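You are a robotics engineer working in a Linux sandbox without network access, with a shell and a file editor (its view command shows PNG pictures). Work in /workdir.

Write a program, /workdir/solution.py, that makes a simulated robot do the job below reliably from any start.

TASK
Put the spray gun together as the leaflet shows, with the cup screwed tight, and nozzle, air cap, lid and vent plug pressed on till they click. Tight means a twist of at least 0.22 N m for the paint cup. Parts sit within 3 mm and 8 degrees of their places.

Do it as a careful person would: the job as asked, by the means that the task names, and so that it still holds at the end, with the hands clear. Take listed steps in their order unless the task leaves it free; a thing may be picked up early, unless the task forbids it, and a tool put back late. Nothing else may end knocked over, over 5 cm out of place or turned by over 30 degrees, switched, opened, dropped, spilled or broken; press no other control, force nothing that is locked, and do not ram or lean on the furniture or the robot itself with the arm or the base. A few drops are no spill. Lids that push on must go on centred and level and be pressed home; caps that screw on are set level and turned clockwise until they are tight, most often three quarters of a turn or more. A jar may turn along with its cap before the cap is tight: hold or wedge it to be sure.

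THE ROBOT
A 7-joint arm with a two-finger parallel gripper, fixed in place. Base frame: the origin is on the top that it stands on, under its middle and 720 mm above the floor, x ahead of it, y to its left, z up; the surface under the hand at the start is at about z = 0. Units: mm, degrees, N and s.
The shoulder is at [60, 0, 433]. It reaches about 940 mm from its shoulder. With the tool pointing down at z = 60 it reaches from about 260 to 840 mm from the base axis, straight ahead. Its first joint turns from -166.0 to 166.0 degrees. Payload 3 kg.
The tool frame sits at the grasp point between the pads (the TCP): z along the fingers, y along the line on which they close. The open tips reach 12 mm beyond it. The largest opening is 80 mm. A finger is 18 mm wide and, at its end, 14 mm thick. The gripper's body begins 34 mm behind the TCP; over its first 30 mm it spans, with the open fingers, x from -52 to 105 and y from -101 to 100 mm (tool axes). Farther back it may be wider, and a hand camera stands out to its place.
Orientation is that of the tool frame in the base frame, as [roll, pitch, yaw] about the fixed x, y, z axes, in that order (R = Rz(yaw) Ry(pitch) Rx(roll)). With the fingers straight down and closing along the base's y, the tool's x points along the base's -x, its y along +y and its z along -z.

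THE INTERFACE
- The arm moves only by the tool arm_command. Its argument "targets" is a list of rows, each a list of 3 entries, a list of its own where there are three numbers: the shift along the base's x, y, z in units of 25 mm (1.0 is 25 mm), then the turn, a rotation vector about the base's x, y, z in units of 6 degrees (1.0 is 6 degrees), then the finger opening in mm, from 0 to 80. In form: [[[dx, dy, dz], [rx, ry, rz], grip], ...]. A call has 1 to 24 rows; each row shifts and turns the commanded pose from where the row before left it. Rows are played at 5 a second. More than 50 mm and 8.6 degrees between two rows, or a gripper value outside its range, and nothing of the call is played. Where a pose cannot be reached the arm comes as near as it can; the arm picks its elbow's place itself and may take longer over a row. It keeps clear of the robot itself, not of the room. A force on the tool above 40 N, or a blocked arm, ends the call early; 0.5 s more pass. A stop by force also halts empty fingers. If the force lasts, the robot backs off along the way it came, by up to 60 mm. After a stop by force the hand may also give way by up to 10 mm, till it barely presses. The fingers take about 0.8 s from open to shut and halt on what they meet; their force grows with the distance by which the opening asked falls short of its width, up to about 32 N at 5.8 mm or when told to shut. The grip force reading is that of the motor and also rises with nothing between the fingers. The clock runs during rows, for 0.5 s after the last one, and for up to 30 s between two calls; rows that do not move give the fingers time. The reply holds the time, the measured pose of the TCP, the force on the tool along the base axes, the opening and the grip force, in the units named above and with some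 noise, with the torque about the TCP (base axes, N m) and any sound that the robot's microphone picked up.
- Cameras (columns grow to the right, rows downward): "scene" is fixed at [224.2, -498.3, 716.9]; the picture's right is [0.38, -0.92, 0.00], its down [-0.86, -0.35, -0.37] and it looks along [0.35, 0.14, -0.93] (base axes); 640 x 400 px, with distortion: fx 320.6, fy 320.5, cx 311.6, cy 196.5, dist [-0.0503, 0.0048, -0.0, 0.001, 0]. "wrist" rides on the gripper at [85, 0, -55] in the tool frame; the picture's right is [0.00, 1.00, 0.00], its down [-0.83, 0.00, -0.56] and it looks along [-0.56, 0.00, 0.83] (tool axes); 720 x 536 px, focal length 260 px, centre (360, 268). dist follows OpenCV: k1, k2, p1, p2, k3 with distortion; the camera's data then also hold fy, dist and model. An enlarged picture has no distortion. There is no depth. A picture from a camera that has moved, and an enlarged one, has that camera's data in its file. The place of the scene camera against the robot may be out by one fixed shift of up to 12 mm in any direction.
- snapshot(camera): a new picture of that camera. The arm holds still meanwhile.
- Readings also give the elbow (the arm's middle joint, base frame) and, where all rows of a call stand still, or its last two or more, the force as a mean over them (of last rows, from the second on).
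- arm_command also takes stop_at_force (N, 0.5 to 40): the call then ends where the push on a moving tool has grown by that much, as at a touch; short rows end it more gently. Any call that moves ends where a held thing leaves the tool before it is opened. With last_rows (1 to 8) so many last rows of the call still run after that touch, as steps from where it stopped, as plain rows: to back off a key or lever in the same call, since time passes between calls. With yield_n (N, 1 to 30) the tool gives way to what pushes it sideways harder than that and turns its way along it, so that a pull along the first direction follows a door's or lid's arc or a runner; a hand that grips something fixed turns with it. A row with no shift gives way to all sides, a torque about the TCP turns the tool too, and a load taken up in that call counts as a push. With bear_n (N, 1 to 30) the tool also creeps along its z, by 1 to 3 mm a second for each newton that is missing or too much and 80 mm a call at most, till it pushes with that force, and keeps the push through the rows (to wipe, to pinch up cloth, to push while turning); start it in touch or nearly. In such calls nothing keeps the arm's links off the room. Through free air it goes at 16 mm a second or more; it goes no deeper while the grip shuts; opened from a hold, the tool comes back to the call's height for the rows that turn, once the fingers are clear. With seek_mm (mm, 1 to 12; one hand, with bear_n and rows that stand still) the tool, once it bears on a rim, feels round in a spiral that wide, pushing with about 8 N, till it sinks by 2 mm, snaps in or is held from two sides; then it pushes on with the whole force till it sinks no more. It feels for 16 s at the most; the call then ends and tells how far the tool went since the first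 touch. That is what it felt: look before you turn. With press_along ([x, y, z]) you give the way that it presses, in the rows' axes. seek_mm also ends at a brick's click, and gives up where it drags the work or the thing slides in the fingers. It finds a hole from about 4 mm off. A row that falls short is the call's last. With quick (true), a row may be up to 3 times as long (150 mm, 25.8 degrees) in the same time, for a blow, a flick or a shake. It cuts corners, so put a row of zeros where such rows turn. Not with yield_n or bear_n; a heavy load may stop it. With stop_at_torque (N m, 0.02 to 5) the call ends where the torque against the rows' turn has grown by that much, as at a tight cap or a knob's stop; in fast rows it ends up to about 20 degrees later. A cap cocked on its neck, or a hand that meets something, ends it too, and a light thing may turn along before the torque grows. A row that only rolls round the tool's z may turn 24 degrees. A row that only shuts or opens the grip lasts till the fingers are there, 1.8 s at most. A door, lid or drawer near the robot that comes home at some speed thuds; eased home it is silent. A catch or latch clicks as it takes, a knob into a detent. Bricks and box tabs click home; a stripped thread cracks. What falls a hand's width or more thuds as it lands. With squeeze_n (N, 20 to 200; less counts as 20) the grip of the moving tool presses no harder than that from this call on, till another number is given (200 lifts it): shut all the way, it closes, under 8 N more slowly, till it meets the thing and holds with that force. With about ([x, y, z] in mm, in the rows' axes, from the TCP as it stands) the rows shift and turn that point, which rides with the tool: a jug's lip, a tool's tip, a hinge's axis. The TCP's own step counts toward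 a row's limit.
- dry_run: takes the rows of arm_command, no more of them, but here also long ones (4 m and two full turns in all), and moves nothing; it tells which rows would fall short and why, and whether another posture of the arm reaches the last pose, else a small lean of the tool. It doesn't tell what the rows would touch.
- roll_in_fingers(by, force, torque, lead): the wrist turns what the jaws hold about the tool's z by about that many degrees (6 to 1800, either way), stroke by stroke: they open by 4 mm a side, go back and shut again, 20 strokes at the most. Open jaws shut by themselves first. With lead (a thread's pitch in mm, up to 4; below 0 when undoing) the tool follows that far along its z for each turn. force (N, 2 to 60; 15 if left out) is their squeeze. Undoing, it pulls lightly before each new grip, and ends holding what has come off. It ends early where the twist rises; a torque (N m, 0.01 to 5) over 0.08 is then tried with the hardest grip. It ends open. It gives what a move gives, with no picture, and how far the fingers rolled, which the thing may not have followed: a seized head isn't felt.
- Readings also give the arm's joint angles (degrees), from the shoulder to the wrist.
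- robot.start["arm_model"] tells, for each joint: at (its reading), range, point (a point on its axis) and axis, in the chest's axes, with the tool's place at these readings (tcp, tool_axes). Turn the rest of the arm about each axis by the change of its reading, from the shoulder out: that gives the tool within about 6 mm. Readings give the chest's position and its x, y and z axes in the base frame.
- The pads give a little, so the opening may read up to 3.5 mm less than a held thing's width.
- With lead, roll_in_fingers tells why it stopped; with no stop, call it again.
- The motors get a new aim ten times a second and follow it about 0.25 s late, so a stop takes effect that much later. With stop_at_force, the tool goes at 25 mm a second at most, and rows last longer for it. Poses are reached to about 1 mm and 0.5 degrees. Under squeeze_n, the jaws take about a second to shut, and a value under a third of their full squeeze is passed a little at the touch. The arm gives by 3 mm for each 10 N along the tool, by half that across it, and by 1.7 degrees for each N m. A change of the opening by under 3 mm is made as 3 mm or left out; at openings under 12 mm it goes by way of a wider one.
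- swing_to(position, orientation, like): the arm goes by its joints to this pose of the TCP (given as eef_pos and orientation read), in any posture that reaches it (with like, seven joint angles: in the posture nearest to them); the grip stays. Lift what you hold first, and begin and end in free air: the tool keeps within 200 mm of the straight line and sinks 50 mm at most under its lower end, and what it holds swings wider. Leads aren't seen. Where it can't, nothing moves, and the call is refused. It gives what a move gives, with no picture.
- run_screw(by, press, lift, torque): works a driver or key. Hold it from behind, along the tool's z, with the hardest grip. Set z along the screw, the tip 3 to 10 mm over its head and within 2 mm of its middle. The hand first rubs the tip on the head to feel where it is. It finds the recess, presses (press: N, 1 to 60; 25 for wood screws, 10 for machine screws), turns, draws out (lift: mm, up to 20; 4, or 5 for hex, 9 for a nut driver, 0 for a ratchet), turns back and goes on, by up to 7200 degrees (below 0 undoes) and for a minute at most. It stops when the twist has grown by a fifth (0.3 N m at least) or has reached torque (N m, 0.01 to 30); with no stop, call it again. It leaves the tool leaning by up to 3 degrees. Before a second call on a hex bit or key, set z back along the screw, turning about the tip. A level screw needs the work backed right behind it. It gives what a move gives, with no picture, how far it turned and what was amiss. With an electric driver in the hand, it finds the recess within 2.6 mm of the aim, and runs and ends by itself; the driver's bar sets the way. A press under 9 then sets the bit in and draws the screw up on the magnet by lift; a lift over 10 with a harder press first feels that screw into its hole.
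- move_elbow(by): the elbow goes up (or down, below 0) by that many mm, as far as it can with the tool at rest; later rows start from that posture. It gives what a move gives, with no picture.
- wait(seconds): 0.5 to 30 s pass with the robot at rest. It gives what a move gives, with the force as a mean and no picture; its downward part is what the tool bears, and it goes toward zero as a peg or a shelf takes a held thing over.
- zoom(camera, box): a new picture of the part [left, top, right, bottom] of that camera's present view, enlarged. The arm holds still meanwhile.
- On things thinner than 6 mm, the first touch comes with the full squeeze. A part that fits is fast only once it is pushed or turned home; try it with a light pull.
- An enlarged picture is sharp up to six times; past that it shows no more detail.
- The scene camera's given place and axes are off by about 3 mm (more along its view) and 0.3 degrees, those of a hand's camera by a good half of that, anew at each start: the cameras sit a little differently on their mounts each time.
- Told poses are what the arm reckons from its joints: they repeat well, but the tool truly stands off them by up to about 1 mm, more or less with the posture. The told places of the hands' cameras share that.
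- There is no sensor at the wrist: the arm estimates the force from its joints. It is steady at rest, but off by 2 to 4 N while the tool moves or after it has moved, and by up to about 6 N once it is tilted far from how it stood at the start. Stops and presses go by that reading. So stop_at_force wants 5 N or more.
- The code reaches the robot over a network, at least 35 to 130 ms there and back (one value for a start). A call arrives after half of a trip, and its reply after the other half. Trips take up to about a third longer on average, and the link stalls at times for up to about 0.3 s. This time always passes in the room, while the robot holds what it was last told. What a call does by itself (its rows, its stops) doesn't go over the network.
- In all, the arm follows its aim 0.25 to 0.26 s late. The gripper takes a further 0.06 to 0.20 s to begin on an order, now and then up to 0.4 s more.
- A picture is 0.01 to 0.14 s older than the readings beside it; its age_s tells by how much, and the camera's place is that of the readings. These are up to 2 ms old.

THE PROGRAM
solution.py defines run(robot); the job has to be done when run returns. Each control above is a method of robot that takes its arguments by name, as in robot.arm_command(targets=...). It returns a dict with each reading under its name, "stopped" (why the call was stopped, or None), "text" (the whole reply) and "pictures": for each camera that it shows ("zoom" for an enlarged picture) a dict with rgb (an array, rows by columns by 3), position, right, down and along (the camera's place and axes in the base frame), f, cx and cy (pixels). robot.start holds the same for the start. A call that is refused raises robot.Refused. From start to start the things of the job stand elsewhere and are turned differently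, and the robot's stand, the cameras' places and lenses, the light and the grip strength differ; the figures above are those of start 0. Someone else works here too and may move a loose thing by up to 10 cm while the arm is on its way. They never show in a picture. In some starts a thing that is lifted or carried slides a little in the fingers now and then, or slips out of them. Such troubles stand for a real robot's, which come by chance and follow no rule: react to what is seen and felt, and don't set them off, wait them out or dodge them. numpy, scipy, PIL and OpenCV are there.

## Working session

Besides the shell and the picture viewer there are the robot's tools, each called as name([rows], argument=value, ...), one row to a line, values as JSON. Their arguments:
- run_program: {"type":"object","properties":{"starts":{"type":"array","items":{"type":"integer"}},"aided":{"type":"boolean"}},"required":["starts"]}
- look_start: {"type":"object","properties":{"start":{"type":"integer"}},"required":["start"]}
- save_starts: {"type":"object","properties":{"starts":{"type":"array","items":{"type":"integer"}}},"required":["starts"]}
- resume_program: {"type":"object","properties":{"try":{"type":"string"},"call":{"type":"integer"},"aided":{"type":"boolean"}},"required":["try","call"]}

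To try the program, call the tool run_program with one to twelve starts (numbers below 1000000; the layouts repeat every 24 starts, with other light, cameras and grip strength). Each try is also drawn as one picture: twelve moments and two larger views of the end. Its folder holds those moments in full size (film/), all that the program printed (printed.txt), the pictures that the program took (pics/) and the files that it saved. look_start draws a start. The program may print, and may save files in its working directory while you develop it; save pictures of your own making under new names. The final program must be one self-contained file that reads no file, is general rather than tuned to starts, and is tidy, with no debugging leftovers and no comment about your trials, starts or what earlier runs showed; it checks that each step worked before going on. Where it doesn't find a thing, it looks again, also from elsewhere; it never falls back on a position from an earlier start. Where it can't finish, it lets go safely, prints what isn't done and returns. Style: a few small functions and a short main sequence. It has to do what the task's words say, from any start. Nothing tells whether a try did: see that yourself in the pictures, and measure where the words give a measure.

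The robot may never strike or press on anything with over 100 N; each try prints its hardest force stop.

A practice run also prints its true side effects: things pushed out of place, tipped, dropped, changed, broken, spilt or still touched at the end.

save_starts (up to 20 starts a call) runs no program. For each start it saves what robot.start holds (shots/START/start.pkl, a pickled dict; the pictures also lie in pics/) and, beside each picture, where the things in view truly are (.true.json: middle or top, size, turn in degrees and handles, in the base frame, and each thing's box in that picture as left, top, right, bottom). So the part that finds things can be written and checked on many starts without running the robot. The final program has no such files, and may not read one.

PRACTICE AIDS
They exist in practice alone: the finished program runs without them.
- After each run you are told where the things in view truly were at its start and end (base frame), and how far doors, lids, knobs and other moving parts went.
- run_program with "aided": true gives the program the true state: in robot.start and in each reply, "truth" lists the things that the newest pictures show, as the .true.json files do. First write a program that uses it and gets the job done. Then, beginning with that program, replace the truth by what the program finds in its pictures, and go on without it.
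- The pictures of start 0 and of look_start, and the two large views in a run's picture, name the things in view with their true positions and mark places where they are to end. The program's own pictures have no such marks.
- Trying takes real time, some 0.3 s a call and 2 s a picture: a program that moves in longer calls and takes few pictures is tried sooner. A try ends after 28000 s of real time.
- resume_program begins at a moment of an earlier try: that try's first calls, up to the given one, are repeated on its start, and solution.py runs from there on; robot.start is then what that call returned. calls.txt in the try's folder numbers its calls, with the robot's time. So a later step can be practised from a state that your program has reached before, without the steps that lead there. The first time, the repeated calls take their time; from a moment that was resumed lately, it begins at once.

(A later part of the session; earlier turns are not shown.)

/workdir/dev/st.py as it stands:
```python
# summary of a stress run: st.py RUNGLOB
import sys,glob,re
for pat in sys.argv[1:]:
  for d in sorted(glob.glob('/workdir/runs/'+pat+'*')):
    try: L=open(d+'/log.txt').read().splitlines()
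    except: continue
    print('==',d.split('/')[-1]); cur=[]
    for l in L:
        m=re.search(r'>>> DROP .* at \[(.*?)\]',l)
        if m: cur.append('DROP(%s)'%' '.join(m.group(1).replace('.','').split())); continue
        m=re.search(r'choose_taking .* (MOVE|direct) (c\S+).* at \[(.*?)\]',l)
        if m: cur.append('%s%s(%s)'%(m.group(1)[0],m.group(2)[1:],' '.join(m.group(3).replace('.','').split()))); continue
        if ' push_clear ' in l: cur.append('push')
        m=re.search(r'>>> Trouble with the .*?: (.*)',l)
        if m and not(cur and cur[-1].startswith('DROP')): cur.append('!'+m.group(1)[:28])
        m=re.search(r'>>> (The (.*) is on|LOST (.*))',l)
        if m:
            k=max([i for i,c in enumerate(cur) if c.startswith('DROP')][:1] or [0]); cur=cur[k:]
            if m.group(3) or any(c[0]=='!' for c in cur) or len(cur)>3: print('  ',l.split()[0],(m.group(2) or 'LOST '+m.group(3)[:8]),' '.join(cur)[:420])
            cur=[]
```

```bash
cd /workdir; python3 dev/st.py 044
```

```text
== 044_start150
   269 LOST air cap  DROP(281 -19 80) push M13.5(305 -16 35) !it is not in the fingers. !out of reach. !out of reach. !out of reach. !out of reach. !out of reach. !out of reach. !out of reach.
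   716 LOST lid no w DROP(1 -0 300) push !there is no way to take it o
== 044_start151
   354 LOST strainer DROP(0 1 197) push !there is no way to take it o
== 044_start152
   898 vent plug DROP(-221 58 153) d2.2(-142 81 10) M9.6(-140 78 10) d4.8(-39 -201 8)
== 044_start153
   244 LOST nozzle n DROP(68 -1 133)
   435 air cap DROP(84 0 128) M7.1(53 -13 17) M6.5(54 -12 17) d2.8(180 -221 18) d2.7(180 -222 18)
   484 LOST strainer DROP(5 4 203) push !there is no way to take it o
   741 cup DROP(192 -241 62) d1.4(205 -220 24) !it is not in the fingers. d1.3(112 -204 26)
   880 sieve DROP(155 -28 144) d1.2(137 -24 16) !it is not in the fingers. d1.9(129 -17 16)
   1065 lid DROP(9 -145 191) d7.9(-75 -109 18) !it is not in the fingers. M5.2(-102 -139 18) d8.4(-38 -210 17)
== 044_start154
   432 LOST air cap  DROP(82 1 128)
   1181 vent plug DROP(-135 98 72) d5.9(-116 85 10) !it is not on the gun. d7.8(-160 -94 8)
== 044_start155
   429 air cap DROP(88 3 127) d1.1(-59 -298 17) d3.8(-61 -297 17) !it is not in the fingers. M3.2(37 -385 17) M2.7(37 -388 17) d0.8(40 -241 17) !it is not in the fingers. d1.9(-144 -203 17) d4.1(-144 -202 17)
== 044_start157
   422 air cap DROP(83 -1 127) M3.3(77 -14 17) M3.3(77 -15 17) d3.5(-221 -240 18) d5.0(-221 -239 18) !it is not in the fingers. M4.9(126 157 17) M5.7(126 155 17) d0.7(-214 -239 17) d1.4(-214 -238 17)
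   959 vent plug DROP(1 -8 319) d2.0(116 -196 10) M7.5(122 -198 10) d5.8(20 -200 8)
== 044_start158
   347 air cap DROP(109 -10 113) d3.5(-21 107 17) M9.7(-21 103 17) d0.6(81 -240 17) d0.8(81 -241 17)
```

```bash
cd /workdir; ls src dev; wc -l src/*.py; cat src/60_looking.py
```

```text
dev:
base.py
build.sh
bundle.py
collect.py
collect2.py
drops.py
ed.py
exp.py
expbase.py
fin.py
hooks.py
ins.py
kin.py
leaflet.png
leaftab.py
lg.sh
lib.py
meas.py
mos.py
probe.py
sh.py
sheet.py
slips.py
snaps.py
src_v1
src_v2
st.py
starts.py
stress.py
tile.py
truthtab.py
x1.py
x2.py

src:
10_geometry.py
20_kinematics.py
30_room.py
35_picture.py
36_shapes.py
37_models.py
38_bench.py
39_parts.py
40_arm.py
45_finding.py
50_planning.py
60_looking.py
65_handling.py
70_assembling.py
80_main.py
   105 src/10_geometry.py
   124 src/20_kinematics.py
   189 src/30_room.py
    66 src/35_picture.py
   145 src/36_shapes.py
    30 src/37_models.py
    49 src/38_bench.py
   144 src/39_parts.py
   212 src/40_arm.py
   187 src/45_finding.py
   236 src/50_planning.py
   301 src/60_looking.py
   192 src/65_handling.py
   193 src/70_assembling.py
    40 src/80_main.py
  2213 total
# ---------------------------------------------------------------- looking at the work

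GOOD_FIT = 0.5
SLIP_TURNS = (0, -15, 15, -35, 35)


class Job:
    """The arm, and what is known of the work: the poses of the loose parts and of those on the gun."""

    def __init__(self, robot):
        self.room = Room(robot.start["pictures"]["scene"]["position"])
        self.arm = Arm(robot, self.room)
        self.bench = None
        self.loose, self.mounted = {}, {}

    def seat(self, part):
        return self.bench.gun @ part.seat.pose

    def forget(self, part):
        for known in (self.loose, self.mounted):
            known.pop(part, None)
        self.room.things.pop(part.name, None)

    def note(self, part, pose, known):
        self.forget(part)
        known[part] = pose
        self.room.things[part.name] = part.blocks(pose)

    def covers(self, *without):
        """The blocks that can hide things on the table."""
        return self.room.blocks(["table", "fixtures", "wall", *(part.name for part in [*self.loose, *without])])

    def assembly(self, without):
        """The lathes of the gun and of the parts on it, in the gun's frame."""
        return GUN.lathes + [lathe.at(inverse(self.bench.gun) @ pose) for part, pose in self.mounted.items()
                             if part is not without for lathe in part.shape.lathes]


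def go_to_view(arm, points, distance, covers=(), weights=None, tilt=0.0, axis=Z):
    """Bring the hand camera to where it sees the points from about that tilt off the axis, with little in the way."""
    target, options = (points.min(0) + points.max(0)) / 2, []
    for slant, side in [(0, 0)] + [(slant, side) for slant in (15, 30, 45, 60) for side in range(0, 360, 30)]:
        look = carry(spin(heading(side), slant), -Z)
        hidden = np.average(shadowed(target - look * distance, points, covers), weights=weights)
        cost = abs(angle_between(-look, axis) - tilt) / (15 if tilt < 45 else 5) + 12 * hidden
        options += [(cost, [tool_for_view(target, look, heading(up), distance)]) for up in range(0, 360, 30)]
    gaps = arm.room.tool_gap(np.array([poses[0] for _, poses in options]), arm.balls())
    arm.go_to_best([option for option, gap in zip(options, gaps) if gap > 12])


def calibrate_camera(arm):
    """Find how the hand camera really sits on the tool, from the finger pads."""
    for _ in range(3):
        mount, share = mount_from_pads(arm.picture(carry(arm.pose, grid([-9, 9], [-56, 56], [-8, 12]))))
        if share > 0.6:
            arm.mount = mount
            return
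        arm.line(arm.pose @ spin(Z, 25))


def find_gun(arm):
    """The rough pose of the gun: glimpsed from afar, and confirmed from above."""
    pictures = [Picture(shot) for shot in arm.robot.start["pictures"].values()]
    for bearing in (0, 50, -50, 100, -100, 0):
        glimpses = [matches[0] for picture in pictures for matches in gun_sightings(picture)]
        glimpses.sort(key=lambda seen: -seen.score)
        for glimpse in [seen for seen in glimpses if seen.score > 0.15 and norm(seen.pose[:3, 3]) < 950][:3]:
            around = glimpse.pose[:3, 3] + grid([-130, 130], [-130, 130], [110])
            go_to_view(arm, around, 330)
            picture = arm.picture(around)
            found = [confirmed(matches, GUN, picture, (5, 5, 0.5, 0.05, 0.05, 6), 7)
                     for matches in gun_sightings(picture)[:3]]
            if found and max(seen.share for seen in found) > 0.45:
                return max(found, key=lambda seen: seen.share).pose
        go_to_view(arm, 480 * heading(bearing)[None], 560)
        pictures = [arm.picture(), Picture(arm.call("snapshot", camera="scene")["pictures"]["scene"])]
    raise Trouble("the gun was not found")


def measure_gun(job):
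    """Measure the gun closely, from three sides of one place above it."""
    arm, gun, pictures = job.arm, job.bench.gun, []
    above = frame(carry(gun, 215 * Z), -Z, gun[:3, 0])
    options = [(abs(start) % 90 / 45, [above @ spin(Z, start + turn) for turn in range(-90, 91, 30)])
               for start in range(0, 360, 45)]
    options = [option for option in options if job.room.tool_gap(np.array(option[1]), arm.balls()).min() > 10]
    for pose in options[arm.go_to_best(options)][1][::3]:
        arm.move(pose, turn=20)
        pictures.append(arm.picture(carry(gun, grid([-100, 50], [-18, 18], [110, 162]))))
    gun, share = fit(GUN, gun, pictures, (3, 3, 2, 0.05, 0.05, 2), 4)
    if share < 0.45:
        raise Trouble("the gun could not be measured")
    job.bench = Bench(job.room, gun)


def measure_leaflet(job):
    """Take the colour of the table, and find the leaflet, which stands somewhere behind the gun."""
    arm, gun = job.arm, job.bench.gun
    job.room.things["leaflet"] = [box(gun @ shift((0, 90, 0)) @ LEAFLET_SLOPE, (-330, 0, 0), (330, 200, 305))]
    table = carry(gun, grid(np.arange(-450, 450, 15), np.arange(-280, 120, 15), [0]))
    for tilt in (0, 25, 40):
        go_to_view(arm, carry(gun, grid([-250, 0, 250], [-100, 200], [0])), 520, tilt=tilt)
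        picture = arm.picture()
        columns, rows = picture.project(table[picture.shows(table, STAND)]).astype(int).T
        arm.table_colour = picture.table_colour = np.median(picture.rgb[rows, columns], 0)
        leaflet = find_leaflet(picture, gun)
        if leaflet.score > 0.3:
            job.room.things["leaflet"] = leaflet_blocks(leaflet.pose)
            return


def is_another(job, part, pose, eye):
    """Whether what looks like this part at a pose is one of the other parts that are known to lie there."""
    sight = unit(part.middle(pose) - eye)
    return any(norm(np.cross(sight, other.middle(there) - eye)) < 0.8 * max(other.size, part.size)
               for other, there in job.loose.items() if other is not part)


def identify(job, picture, parts):
    """Note those of the parts that a picture shows; what looks like two of them goes to the better match."""
    found = [(seen, part) for part in parts for seen in part_sightings(picture, part, job.bench, job.covers())]
    for seen, part in sorted(found, key=lambda pair: -pair[0].score):
        if seen.score > 0.42 and part not in job.loose and not is_another(job, part, seen.pose, picture.eye):
            seen = seen if seen.score > 0.64 else look_closely(job, part, seen.pose)
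            if seen:
                job.note(part, seen.pose, job.loose)


def from_two_sides(part, views, covers):
    """The best fit, at any tilt and height, to two (picture, pose) views: where their lines of sight cross."""
    pictures, found = [picture for picture, _ in views], []
    sights = [unit(part.middle(pose) - picture.eye) for picture, pose in views]
    across = [np.eye(3) - np.outer(sight, sight) for sight in sights]
    middle = np.linalg.pinv(sum(across)) @ sum(plane @ picture.eye for plane, picture in zip(across, pictures))
    for k, height in enumerate(np.linspace(1, -1, 70)):
        guess = frame(middle, np.sqrt(1 - height ** 2) * heading(137.5 * k) + height * Z) @ upright(-part.length / 2)
        pose, share = fit(part.shape, guess, pictures, (3, 3, 3, 10, 10, 10), 5, covers, size_doubt=0.01)
        found.append(Sighting(share + 0.5 * max(overlap(one, part, pose, covers) for one in pictures), pose, share))
    return best(found)


def look_closely(job, part, pose):
    """Look for a part round a pose from near by; from two sides if it does not plainly lie on a level surface."""
    views = []
    for tilt in (10, 40):
        go_to_view(job.arm, carry(pose, part.skin), 200, job.room.blocks(["table", "fixtures", part.name]), tilt=tilt)
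        picture = job.arm.picture(part.corners(pose, 25))
        seen = best_sighting(job, part, picture)
        if seen.score > 0.56:
            return seen
        views.append((picture, seen.pose if seen.score > 0.3 else pose))
    seen = from_two_sides(part, views, job.covers(part))
    return seen if seen.score > 0.9 else None


def best_sighting(job, part, picture):
    found = part_sightings(picture, part, job.bench, job.covers(part))
    return best([seen for seen in found if not is_another(job, part, seen.pose, picture.eye)] + [Sighting(0.0, BASE)])


def survey(job, parts):
    """Look over the table, the likeliest stretches first, till the parts are found."""
    plan = grid(np.arange(-630, 661, 30), np.arange(-370, 421, 30), [12])
    spots = carry(job.bench.gun, plan)
    worth = np.where((np.abs(plan[:, 0]) < 470) & (plan[:, 1] > -290) & (plan[:, 1] < 200), 1.0, 0.1)
    if len(parts) == 1:
        worth += 8 * (norm((spots - job.arm.pose[:3, 3])[:, :2]) < 150)
    worth *= ~shadowed(carry(job.bench.gun, (0, -100, 500)), spots, job.room.things["leaflet"] + STAND[1:])
    nearby = norm(spots[:, None] - spots) < 230
    for tilt in [0] * 6 + list(job.room.random.choice((0, 25, 40), 10)):
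        missing = [part for part in parts if part not in job.loose]
        if not missing:
            return
        near = nearby[np.argmax(nearby @ worth)]
        try:
            go_to_view(job.arm, spots[near], 440, job.covers(), worth[near] ** 2, tilt)
            picture = job.arm.picture(spots[near])
            worth[picture.shows(spots, job.covers())] *= 0.1
            identify(job, picture, missing)
        except Trouble as trouble:
            print("A view was left out:", trouble)
        worth[near] *= 0.7


def grounded(part, pose, height, eye):
    """The pose, moved along the line of sight till the part's lowest point is at that height."""
    sight = part.middle(pose) - eye
    return shift(sight / sight[2] * (height - carry(pose, part.skin)[:, 2].min())) @ pose


def leaning_too(picture, part, pose, covers):
    """The best fit near a pose, which may also be that the part leans on something."""
    middle, height = part.middle(pose), carry(pose, part.skin)[:, 2].min()
    found = [sighting(picture, part, pose, (2, 2, 0.3, 1, 1, 4), 3.5, covers)]
    for tilt, side in grid((12, 26), range(0, 360, 45)):
        guess = grounded(part, shift(middle) @ spin(heading(side), tilt) @ shift(-middle) @ pose, height, picture.eye)
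        seen = sighting(picture, part, guess, (2, 2, 0.5, 6, 6, 6), 3.5, covers, doubt=0.08)
        found.append(seen._replace(pose=grounded(part, seen.pose, height, picture.eye)))
    return best(found)


def look_before_taking(job, part):
    """Bring the pose of a loose part up to date, with the hand right over it; tells whether it was seen."""
    pose = job.loose[part]
    for margin in (8, 45):
        picture = job.arm.picture(part.corners(pose, margin))
        seen, afresh = leaning_too(picture, part, pose, job.covers(part)), best_sighting(job, part, picture)
        if afresh.score > 0.4:
            afresh = leaning_too(picture, part, afresh.pose, job.covers(part))
            seen = afresh if afresh.score > seen.score + (0.12 if seen.share > 0.75 else 0.04) else seen
        if seen.share > 0.55:
            rolled = with_horns(picture, seen.pose) if part is CAP else None
            job.note(part, seen.pose if rolled is None else rolled, job.loose)
            return True
    return False


def slipped(arm, turn, slide):
    """The pose of the part in the hand if it has turned between the pads, and slid along and across its axis."""
    low, high, _ = arm.part.band
    pivot = carry(arm.held, Z * np.clip(local(arm.held, PAD_MIDDLE)[2], low + 2, high - 2))
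    along = arm.held[:3, 2]
    move = slide @ np.array([along, np.cross(Y, along)])
    return arm.pose @ shift(pivot + move) @ spin(Y, turn) @ shift(-pivot) @ arm.held


def look_in_hand(job):
    """Measure how the part sits in the fingers; tells whether it could be made out."""
    arm, part = job.arm, job.arm.part
    pose = arm.pose @ arm.held
    picture = arm.picture(part.corners(pose, 6))
    options = dict(covers=job.room.things["gun"], size_doubt=0.1 / part.radius, axes=arm.pose)
    seen = sighting(picture, part, pose, (1, 0.5, 1, 1, 6, 1), 2.5, **options)
    doubt = 0.06 if seen.share > GOOD_FIT and norm(part.middle(seen.pose) - part.middle(pose)) < 1.5 else -0.03
    guesses = [slipped(arm, turn, slide) for turn in SLIP_TURNS for slide in ((0, 0), (5, 0), (-5, 0), (0, 5), (0, -5))]
    seen = best([seen] + [sighting(picture, part, guess, (3, 1, 3, 3, 10, 3), 3.5, doubt=doubt, **options)
                          for guess in guesses + [seen.pose]])
    if seen.share < 0.4:
        return False
    rolled = with_horns(picture, seen.pose) if part is CAP else seen.pose
    arm.held = inverse(arm.pose) @ (seen.pose if rolled is None else rolled)
    return rolled is not None


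def look_at_seat(job, part):
    """The seat of a part as the hand camera sees it from where it is, and the picture that shows it."""
    arm, gun, seat = job.arm, job.bench.gun, job.seat(part)
    picture = arm.picture(carry(seat, grid([-30, 30], [-30, 30], [-30, part.length + 10])))
    covers = part.blocks(arm.pose @ arm.held if arm.part else job.mounted.get(part, seat))
    aside = 0.3 + angle_between(arm.pose[:3, 2], -Z) / 120
    shape = Shape(job.assembly(part), blocks=GUN.blocks)
    seen, share = fit(shape, gun, [picture], (aside, aside, 0.8, 0.03, 0.03, 0.1), 2.2, covers)
    return (seen @ part.seat.pose if share > 0.3 else seat), picture


def look_on_gun(job, part):
    """The pose of a part on the gun, relative to its seat, or None if it is not seen there."""
    arm = job.arm
    seat, picture = look_at_seat(job, part)
    expected = arm.proud_of(seat) if arm.part else 0.0

    def fitted(guess, doubt, *arguments, **options):
        screens = [lathe.at(inverse(guess) @ seat @ inverse(part.seat.pose)) for lathe in job.assembly(part)]
        shape = Shape(part.shape.lathes, screens=screens)
        pose, share = fit(shape, guess, [picture], *arguments, **options)
        return share - doubt, pose, shape

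    found = [fitted(seat @ upright(proud), 0.005 * abs(proud - expected), (0.4, 0.4, 2, 3, 3, 4), 2.2, axes=seat)
             for proud in np.arange(0, part.seat.meets + 1, 3)]
    share, pose, shape = max(found, key=itemgetter(0))
    if arm.part:
        found = [fitted(slipped(arm, turn, (slide, 0)), 0.06 + 0.01 * slide, (1, 0.7, 1, 2, 8, 2), 3, axes=arm.pose)
                 for turn in SLIP_TURNS for slide in (0, 3, 6)]
    elif share < 0.68:
        found = [fitted(seat @ upright(proud) @ spin(heading(side), tilt), 0.06, (1.5, 1.5, 2, 7, 7, 4), 3, axes=seat)
                 for proud, tilt in ((part.seat.meets - 3, 13), (part.seat.meets, 26)) for side in range(0, 360, 45)]
    least = overlap(picture, part, pose, ()) - 0.02
    found = [other for other in found if other[0] > share and overlap(picture, part, other[1], ()) > least]
    share, pose, shape = max(found, key=itemgetter(0), default=(share, pose, shape))
    colour = coloured(picture, part, shape, pose)
    rolled = with_horns(picture, pose) if part is CAP else None
    if share > 0.55 and colour > 0.1 or share > 0.35 and (colour > 0.5 or arm.part):
        return inverse(seat) @ (pose if rolled is None else rolled)
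    return None


def inspect(job, part, afresh=False):
    """Look from near by and from the side for a part on the gun, and note where it is; tells whether it is there."""
    arm, seat = job.arm, job.seat(part)
    sight = carry(arm.pose, arm.mount[:3, 3]) - part.middle(seat)
    if afresh or norm(sight) > 220 or not 35 < angle_between(sight, seat[:3, 2]) < 75 or arm.opening < 80:
        arm.grip(80)
        go_to_view(arm, part.middle(seat)[None], 170, tilt=60 if afresh else 50, axis=seat[:3, 2])
    seen = look_on_gun(job, part)
    if seen is None:
        job.forget(part)
    else:
        job.note(part, seat @ seen, job.mounted)
    return seen is not None
```

```bash
cd /workdir; cat src/70_assembling.py src/80_main.py
```

```text
# ---------------------------------------------------------------- putting parts on the gun

TIGHT = 0.33
PITCH = 1.5

# The tries at a socket: how far to aim aside, and how widely to feel round. Parts that click would tip while feeling.
STRAIGHT_TRIES = [(0, 0), (1.8, 0), (-1.8, 0), (0, 3)]
FEELING_TRIES = [(0, 2.5), (0, 4), (0, 6)]


def straighten(arm, seat, tipped):
    """Turn the hand about the end of a part that has tipped in the fingers, till the part is in line with its seat."""
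    arm.held = inverse(arm.pose) @ tipped
    arm.line(frame(tipped[:3, 3], seat[:3, 2], tipped[:3, 0]) @ inverse(arm.held), step=1, turn=2, stop_at_force=8)


def feel_in(job, part, seat, seek):
    """Push the part in the fingers into its socket, feeling round for it if need be; tells whether it will stay."""
    arm, inward = job.arm, -seat[:3, 2]
    arm.line(shift(inward * (part.seat.clear - part.seat.meets)) @ arm.aim, step=4, stop_at_force=7)
    arm.push(inward, 8, arm.proud_of(seat) + 1.5)
    if seek and arm.proud_of(seat) > part.seat.stays + 0.7 * bool(part.press):
        arm.bear(inward, 10, seek_mm=seek)
    for force in (15, 21, 27) if part.press else [0]:
        if force:
            arm.push(inward, force)
        seen = look_on_gun(job, part)
        if seen is None or norm(seen[:2, 3]) > 2.5 or angle_between(seen[:3, 2], Z) > (30 if part is SEAL else 12):
            return False
        if part.clicks and angle_between(seen[:3, 2], Z) > 2.5:
            straighten(arm, seat, seat @ seen)
        if seen[2, 3] < part.seat.stays and arm.proud_of(seat) < part.seat.stays + 1:
            return True
        if seen[2, 3] > part.seat.meets - 1.2:
            return False
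    return False


def put_on(job, part):
    """Bring the part in the fingers to its socket, put it in as far as the grip can, and let go."""
    arm, seat = job.arm, job.seat(part)
    arm.offers += 1
    options = ways_to_set(job.room, part, seat_goal(part, seat), arm.held, least=-2)
    roll = inverse(seat @ upright(part.seat.proud)) @ options[arm.carry_to_best(options)][1][2] @ arm.held

    def tool_at(distance, aside=0.0):
        sideways = shift(aside * np.cross(seat[:3, 2], arm.pose[:3, 1]))
        return sideways @ seat @ upright(distance) @ roll @ inverse(arm.held)

    for aside, seek in STRAIGHT_TRIES if part.clicks else FEELING_TRIES:
        arm.move(tool_at(part.seat.clear + 7), step=10)
        before = arm.held
        if not look_in_hand(job) or norm(difference(before, arm.held)[1]) > 14:
            raise Trouble("it has slipped in the fingers")
        seat, _ = look_at_seat(job, part)
        arm.move(tool_at(part.seat.clear + 2, aside), step=4)
        arm.settle(tool_at(part.seat.clear + 2, aside))
        if feel_in(job, part, seat, seek):
            let_go(job, job.mounted)
            return
        arm.move(shift(seat[:3, 2] * (part.seat.clear + 4 - arm.proud_of(seat))) @ arm.pose, step=5)
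    arm.move(tool_at(part.seat.clear + STAND_OFF), step=10)
    raise Trouble("it does not go into its socket")


def ways_to_press(job, part, start):
    """Options (cost, poses) for pressing on a part: with the finger tips from above, their sides along the barrel."""
    seat, (face, opening) = job.seat(part), part.press
    out = seat[:3, 2]
    if out[2] > 0.5:
        touches = [frame(carry(seat, (face + 12) * Z), -Z, heading(yaw)) for yaw in range(0, 360, 15)]
    else:
        touches = [frame(carry(seat, (face + PAD_HALF) * Z) + PAD_MIDDLE, -Z, side * out) for side in (1, -1)]
    ways = [[shift(out * (start + 10) + 30 * Z) @ touch, shift(out * start) @ touch, touch] for touch in touches]
    fingers, body = least_gaps(job.room, np.array(ways), part, opening, opening)
    return [(max(0, 1 - gap / 10), way) for way, gap, near in zip(ways, body, fingers) if gap > 2 and near > 0]


def press_home(job, part):
    """Press a part home with the fingers, harder and harder; tells whether it was heard or felt to go."""
    arm, seat, opening = job.arm, job.seat(part), part.press.opening
    out, start = seat[:3, 2], max(local(seat, job.mounted[part][:3, 3])[2] + 7, part.seat.meets)
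    options = ways_to_press(job, part, start)
    above, near, touch = options[arm.go_to_best(options)][1]
    arm.grip(opening)
    arm.move(shift(out * 10) @ near, step=15)
    arm.move(near, step=5)
    arm.settle(near)
    arm.push(-out, 7, start + 3)
    for force in (24, 27, 33, 38, 33) if part.clicks else (16, 24, 32):
        clicked = "snap" in arm.heard
        arm.push(-out, force)
        short = (arm.pose[:3, 3] - touch[:3, 3]) @ out
        wedged = arm.width > opening + 4
        if wedged:
            arm.grip(min(80, arm.width + 9))
        if wedged or short < -2.5 or (clicked if part.clicks else short < 1.0):
            break
    arm.move(shift(out * 10) @ near, step=8)
    arm.move(above)
    arm.grip(80)
    return not part.clicks or "snap" in arm.heard or abs(short) < 1.3


def screw_tight(job, part):
    """Take the cup from above and turn it clockwise till the twist says that it is tight."""
    arm, pose = job.arm, job.mounted[part]
    top = frame(carry(job.seat(part), (local(job.seat(part), pose[:3, 3])[2] + 72) * Z), -Z)
    strokes = [[top @ spin(Z, start + turn) for turn in range(0, 121, 30)] for start in range(0, 360, 30)]
    options = [(0.0, [shift(45 * Z) @ stroke[0], *stroke]) for stroke in strokes]
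    arm.move(options[arm.go_to_best(options)][1][1], step=5, stop_at_force=10)
    arm.grip(0)
    arm.bear(-Z, 5)
    for _ in range(6):
        stopped = arm.call("roll_in_fingers", by=720, force=30, torque=TIGHT, lead=PITCH)["stopped"]
        arm.opening = 80.0
        if stopped:
            break
    arm.rest()
    arm.move(frame(arm.pose[:3, 3] + 55 * Z, -Z, arm.pose[:3, 0]), step=11)
    return "torque asked for" in (stopped or "")


def take_off(job, part):
    """Take a part that sits askew off the gun again, with the grasp that put it on, unless it is stuck."""
    arm, pose = job.arm, job.mounted[part]
    goal = seat_goal(part, job.seat(part))._replace(poses=np.array([pose @ spin(Z, roll) for roll in part.rolls]))
    options = [(cost, poses[::-1]) for cost, poses in ways_to_set(job.room, part, goal, arm.held, least=-1)]
    _, tool, _, away = options[arm.go_to_best(options)][1]
    arm.grip(min(80, part.width + 12))
    arm.move(tool, step=5, stop_at_force=8)
    shut_on(job, part, inverse(tool) @ pose if part is CAP else arm.held)
    if arm.line(away, step=3, stop_at_force=25):
        let_go(job, job.mounted)


def sits_within(job, part, proud, degrees):
    """Whether a part on the gun, as it was last seen, is that near to its seat."""
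    seen = inverse(job.seat(part)) @ job.mounted[part]
    rolled = part is CAP and abs(seen[1, 0]) > 0.13
    return -5 < seen[2, 3] < proud and angle_between(seen[:3, 2], Z) < degrees and not rolled


def make_fast(job, part):
    """Press or screw a part that is on the gun home, and see that it is."""
    fast = "snap" in job.arm.heard if part.clicks else part not in (SEAL, CUP)
    for attempt in range(3):
        if not inspect(job, part, afresh=attempt == 2):
            raise Trouble("it is not on the gun")
        if fast and (sits_within(job, part, 0.9, 3) or attempt == 2 and sits_within(job, part, 2.0, 6)):
            job.note(part, job.seat(part), job.mounted)
            return
        if attempt < 2 and (part.press or part is CUP):
            fast = press_home(job, part) if part.press else screw_tight(job, part)
    take_off(job, part)
    raise Trouble("it did not go home")


def get_clear(job):
    """After trouble, take the hand back out into free air."""
    arm = job.arm
    if not arm.part and arm.opening == 0 and arm.width > 3:
        arm.grip(min(80, arm.width + 9))
    ways = [[shift(distance * direction) @ arm.pose for distance in (10, 30)]
            for direction in (-arm.pose[:3, 2], Z, job.bench.gun[:3, 0])]
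    gaps = [job.room.gaps_along(arm.posture, way, arm.balls()) for way in ways]
    for k in np.argsort([-gap.sum() for gap in gaps]):
        if gaps[k][0] < 12 and gaps[k][-1] > gaps[k][0] and arm.can_follow(ways[k]):
            arm.line(ways[k][-1], step=5, stop_at_force=15)
            return


def assemble(job, part):
    """Put one part on and make it fast, trying again as long as there is hope."""
    job.arm.heard = ""
    for attempt in range(9):
        try:
            may_be_on = attempt > 1 or norm(job.arm.pose[:3, 3] - job.seat(part)[:3, 3]) < 150
            if may_be_on and not job.arm.part and part not in job.loose:
                inspect(job, part)
            if part not in job.mounted:
                fetch(job, part)
                job.arm.heard = ""
                put_on(job, part)
            make_fast(job, part)
            return
        except Trouble as trouble:
            print(f"Trouble with the {part.name}: {trouble}.")
            with suppress(Trouble):
                get_clear(job)
    raise Trouble(f"the {part.name} would not go on")


# ---------------------------------------------------------------- the job

def learn_bench(job):
    """Find the gun and what stands round it, starting over if a look fails."""
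    for _ in range(3):
        try:
            calibrate_camera(job.arm)
            job.bench = Bench(job.room, find_gun(job.arm))
            measure_leaflet(job)
            measure_gun(job)
            return
        except Trouble as trouble:
            print(f"Trouble with the gun: {trouble}.")
    raise Trouble("the gun could not be made out")


def leave(job):
    """Lay down what is still in the fingers, and lift the open hand clear of the work."""
    arm = job.arm
    try:
        if arm.part:
            lay_down(job)
        arm.grip(80)
        if job.bench:
            go_to_view(arm, carry(job.bench.gun, [(0, -60, 150)]), 330)
    except Trouble as trouble:
        print(f"The hand could not be parked: {trouble}.")


def run(robot):
    job, left = Job(robot), list(PARTS)
    try:
        learn_bench(job)
        survey(job, PARTS)
        while left:
            assemble(job, left[0])
            print(f"The {left.pop(0).name} is on.")
    except Trouble as trouble:
        print(f"Stopped, as {trouble}. Not done: {', '.join(part.name for part in left)}.")
    leave(job)
```

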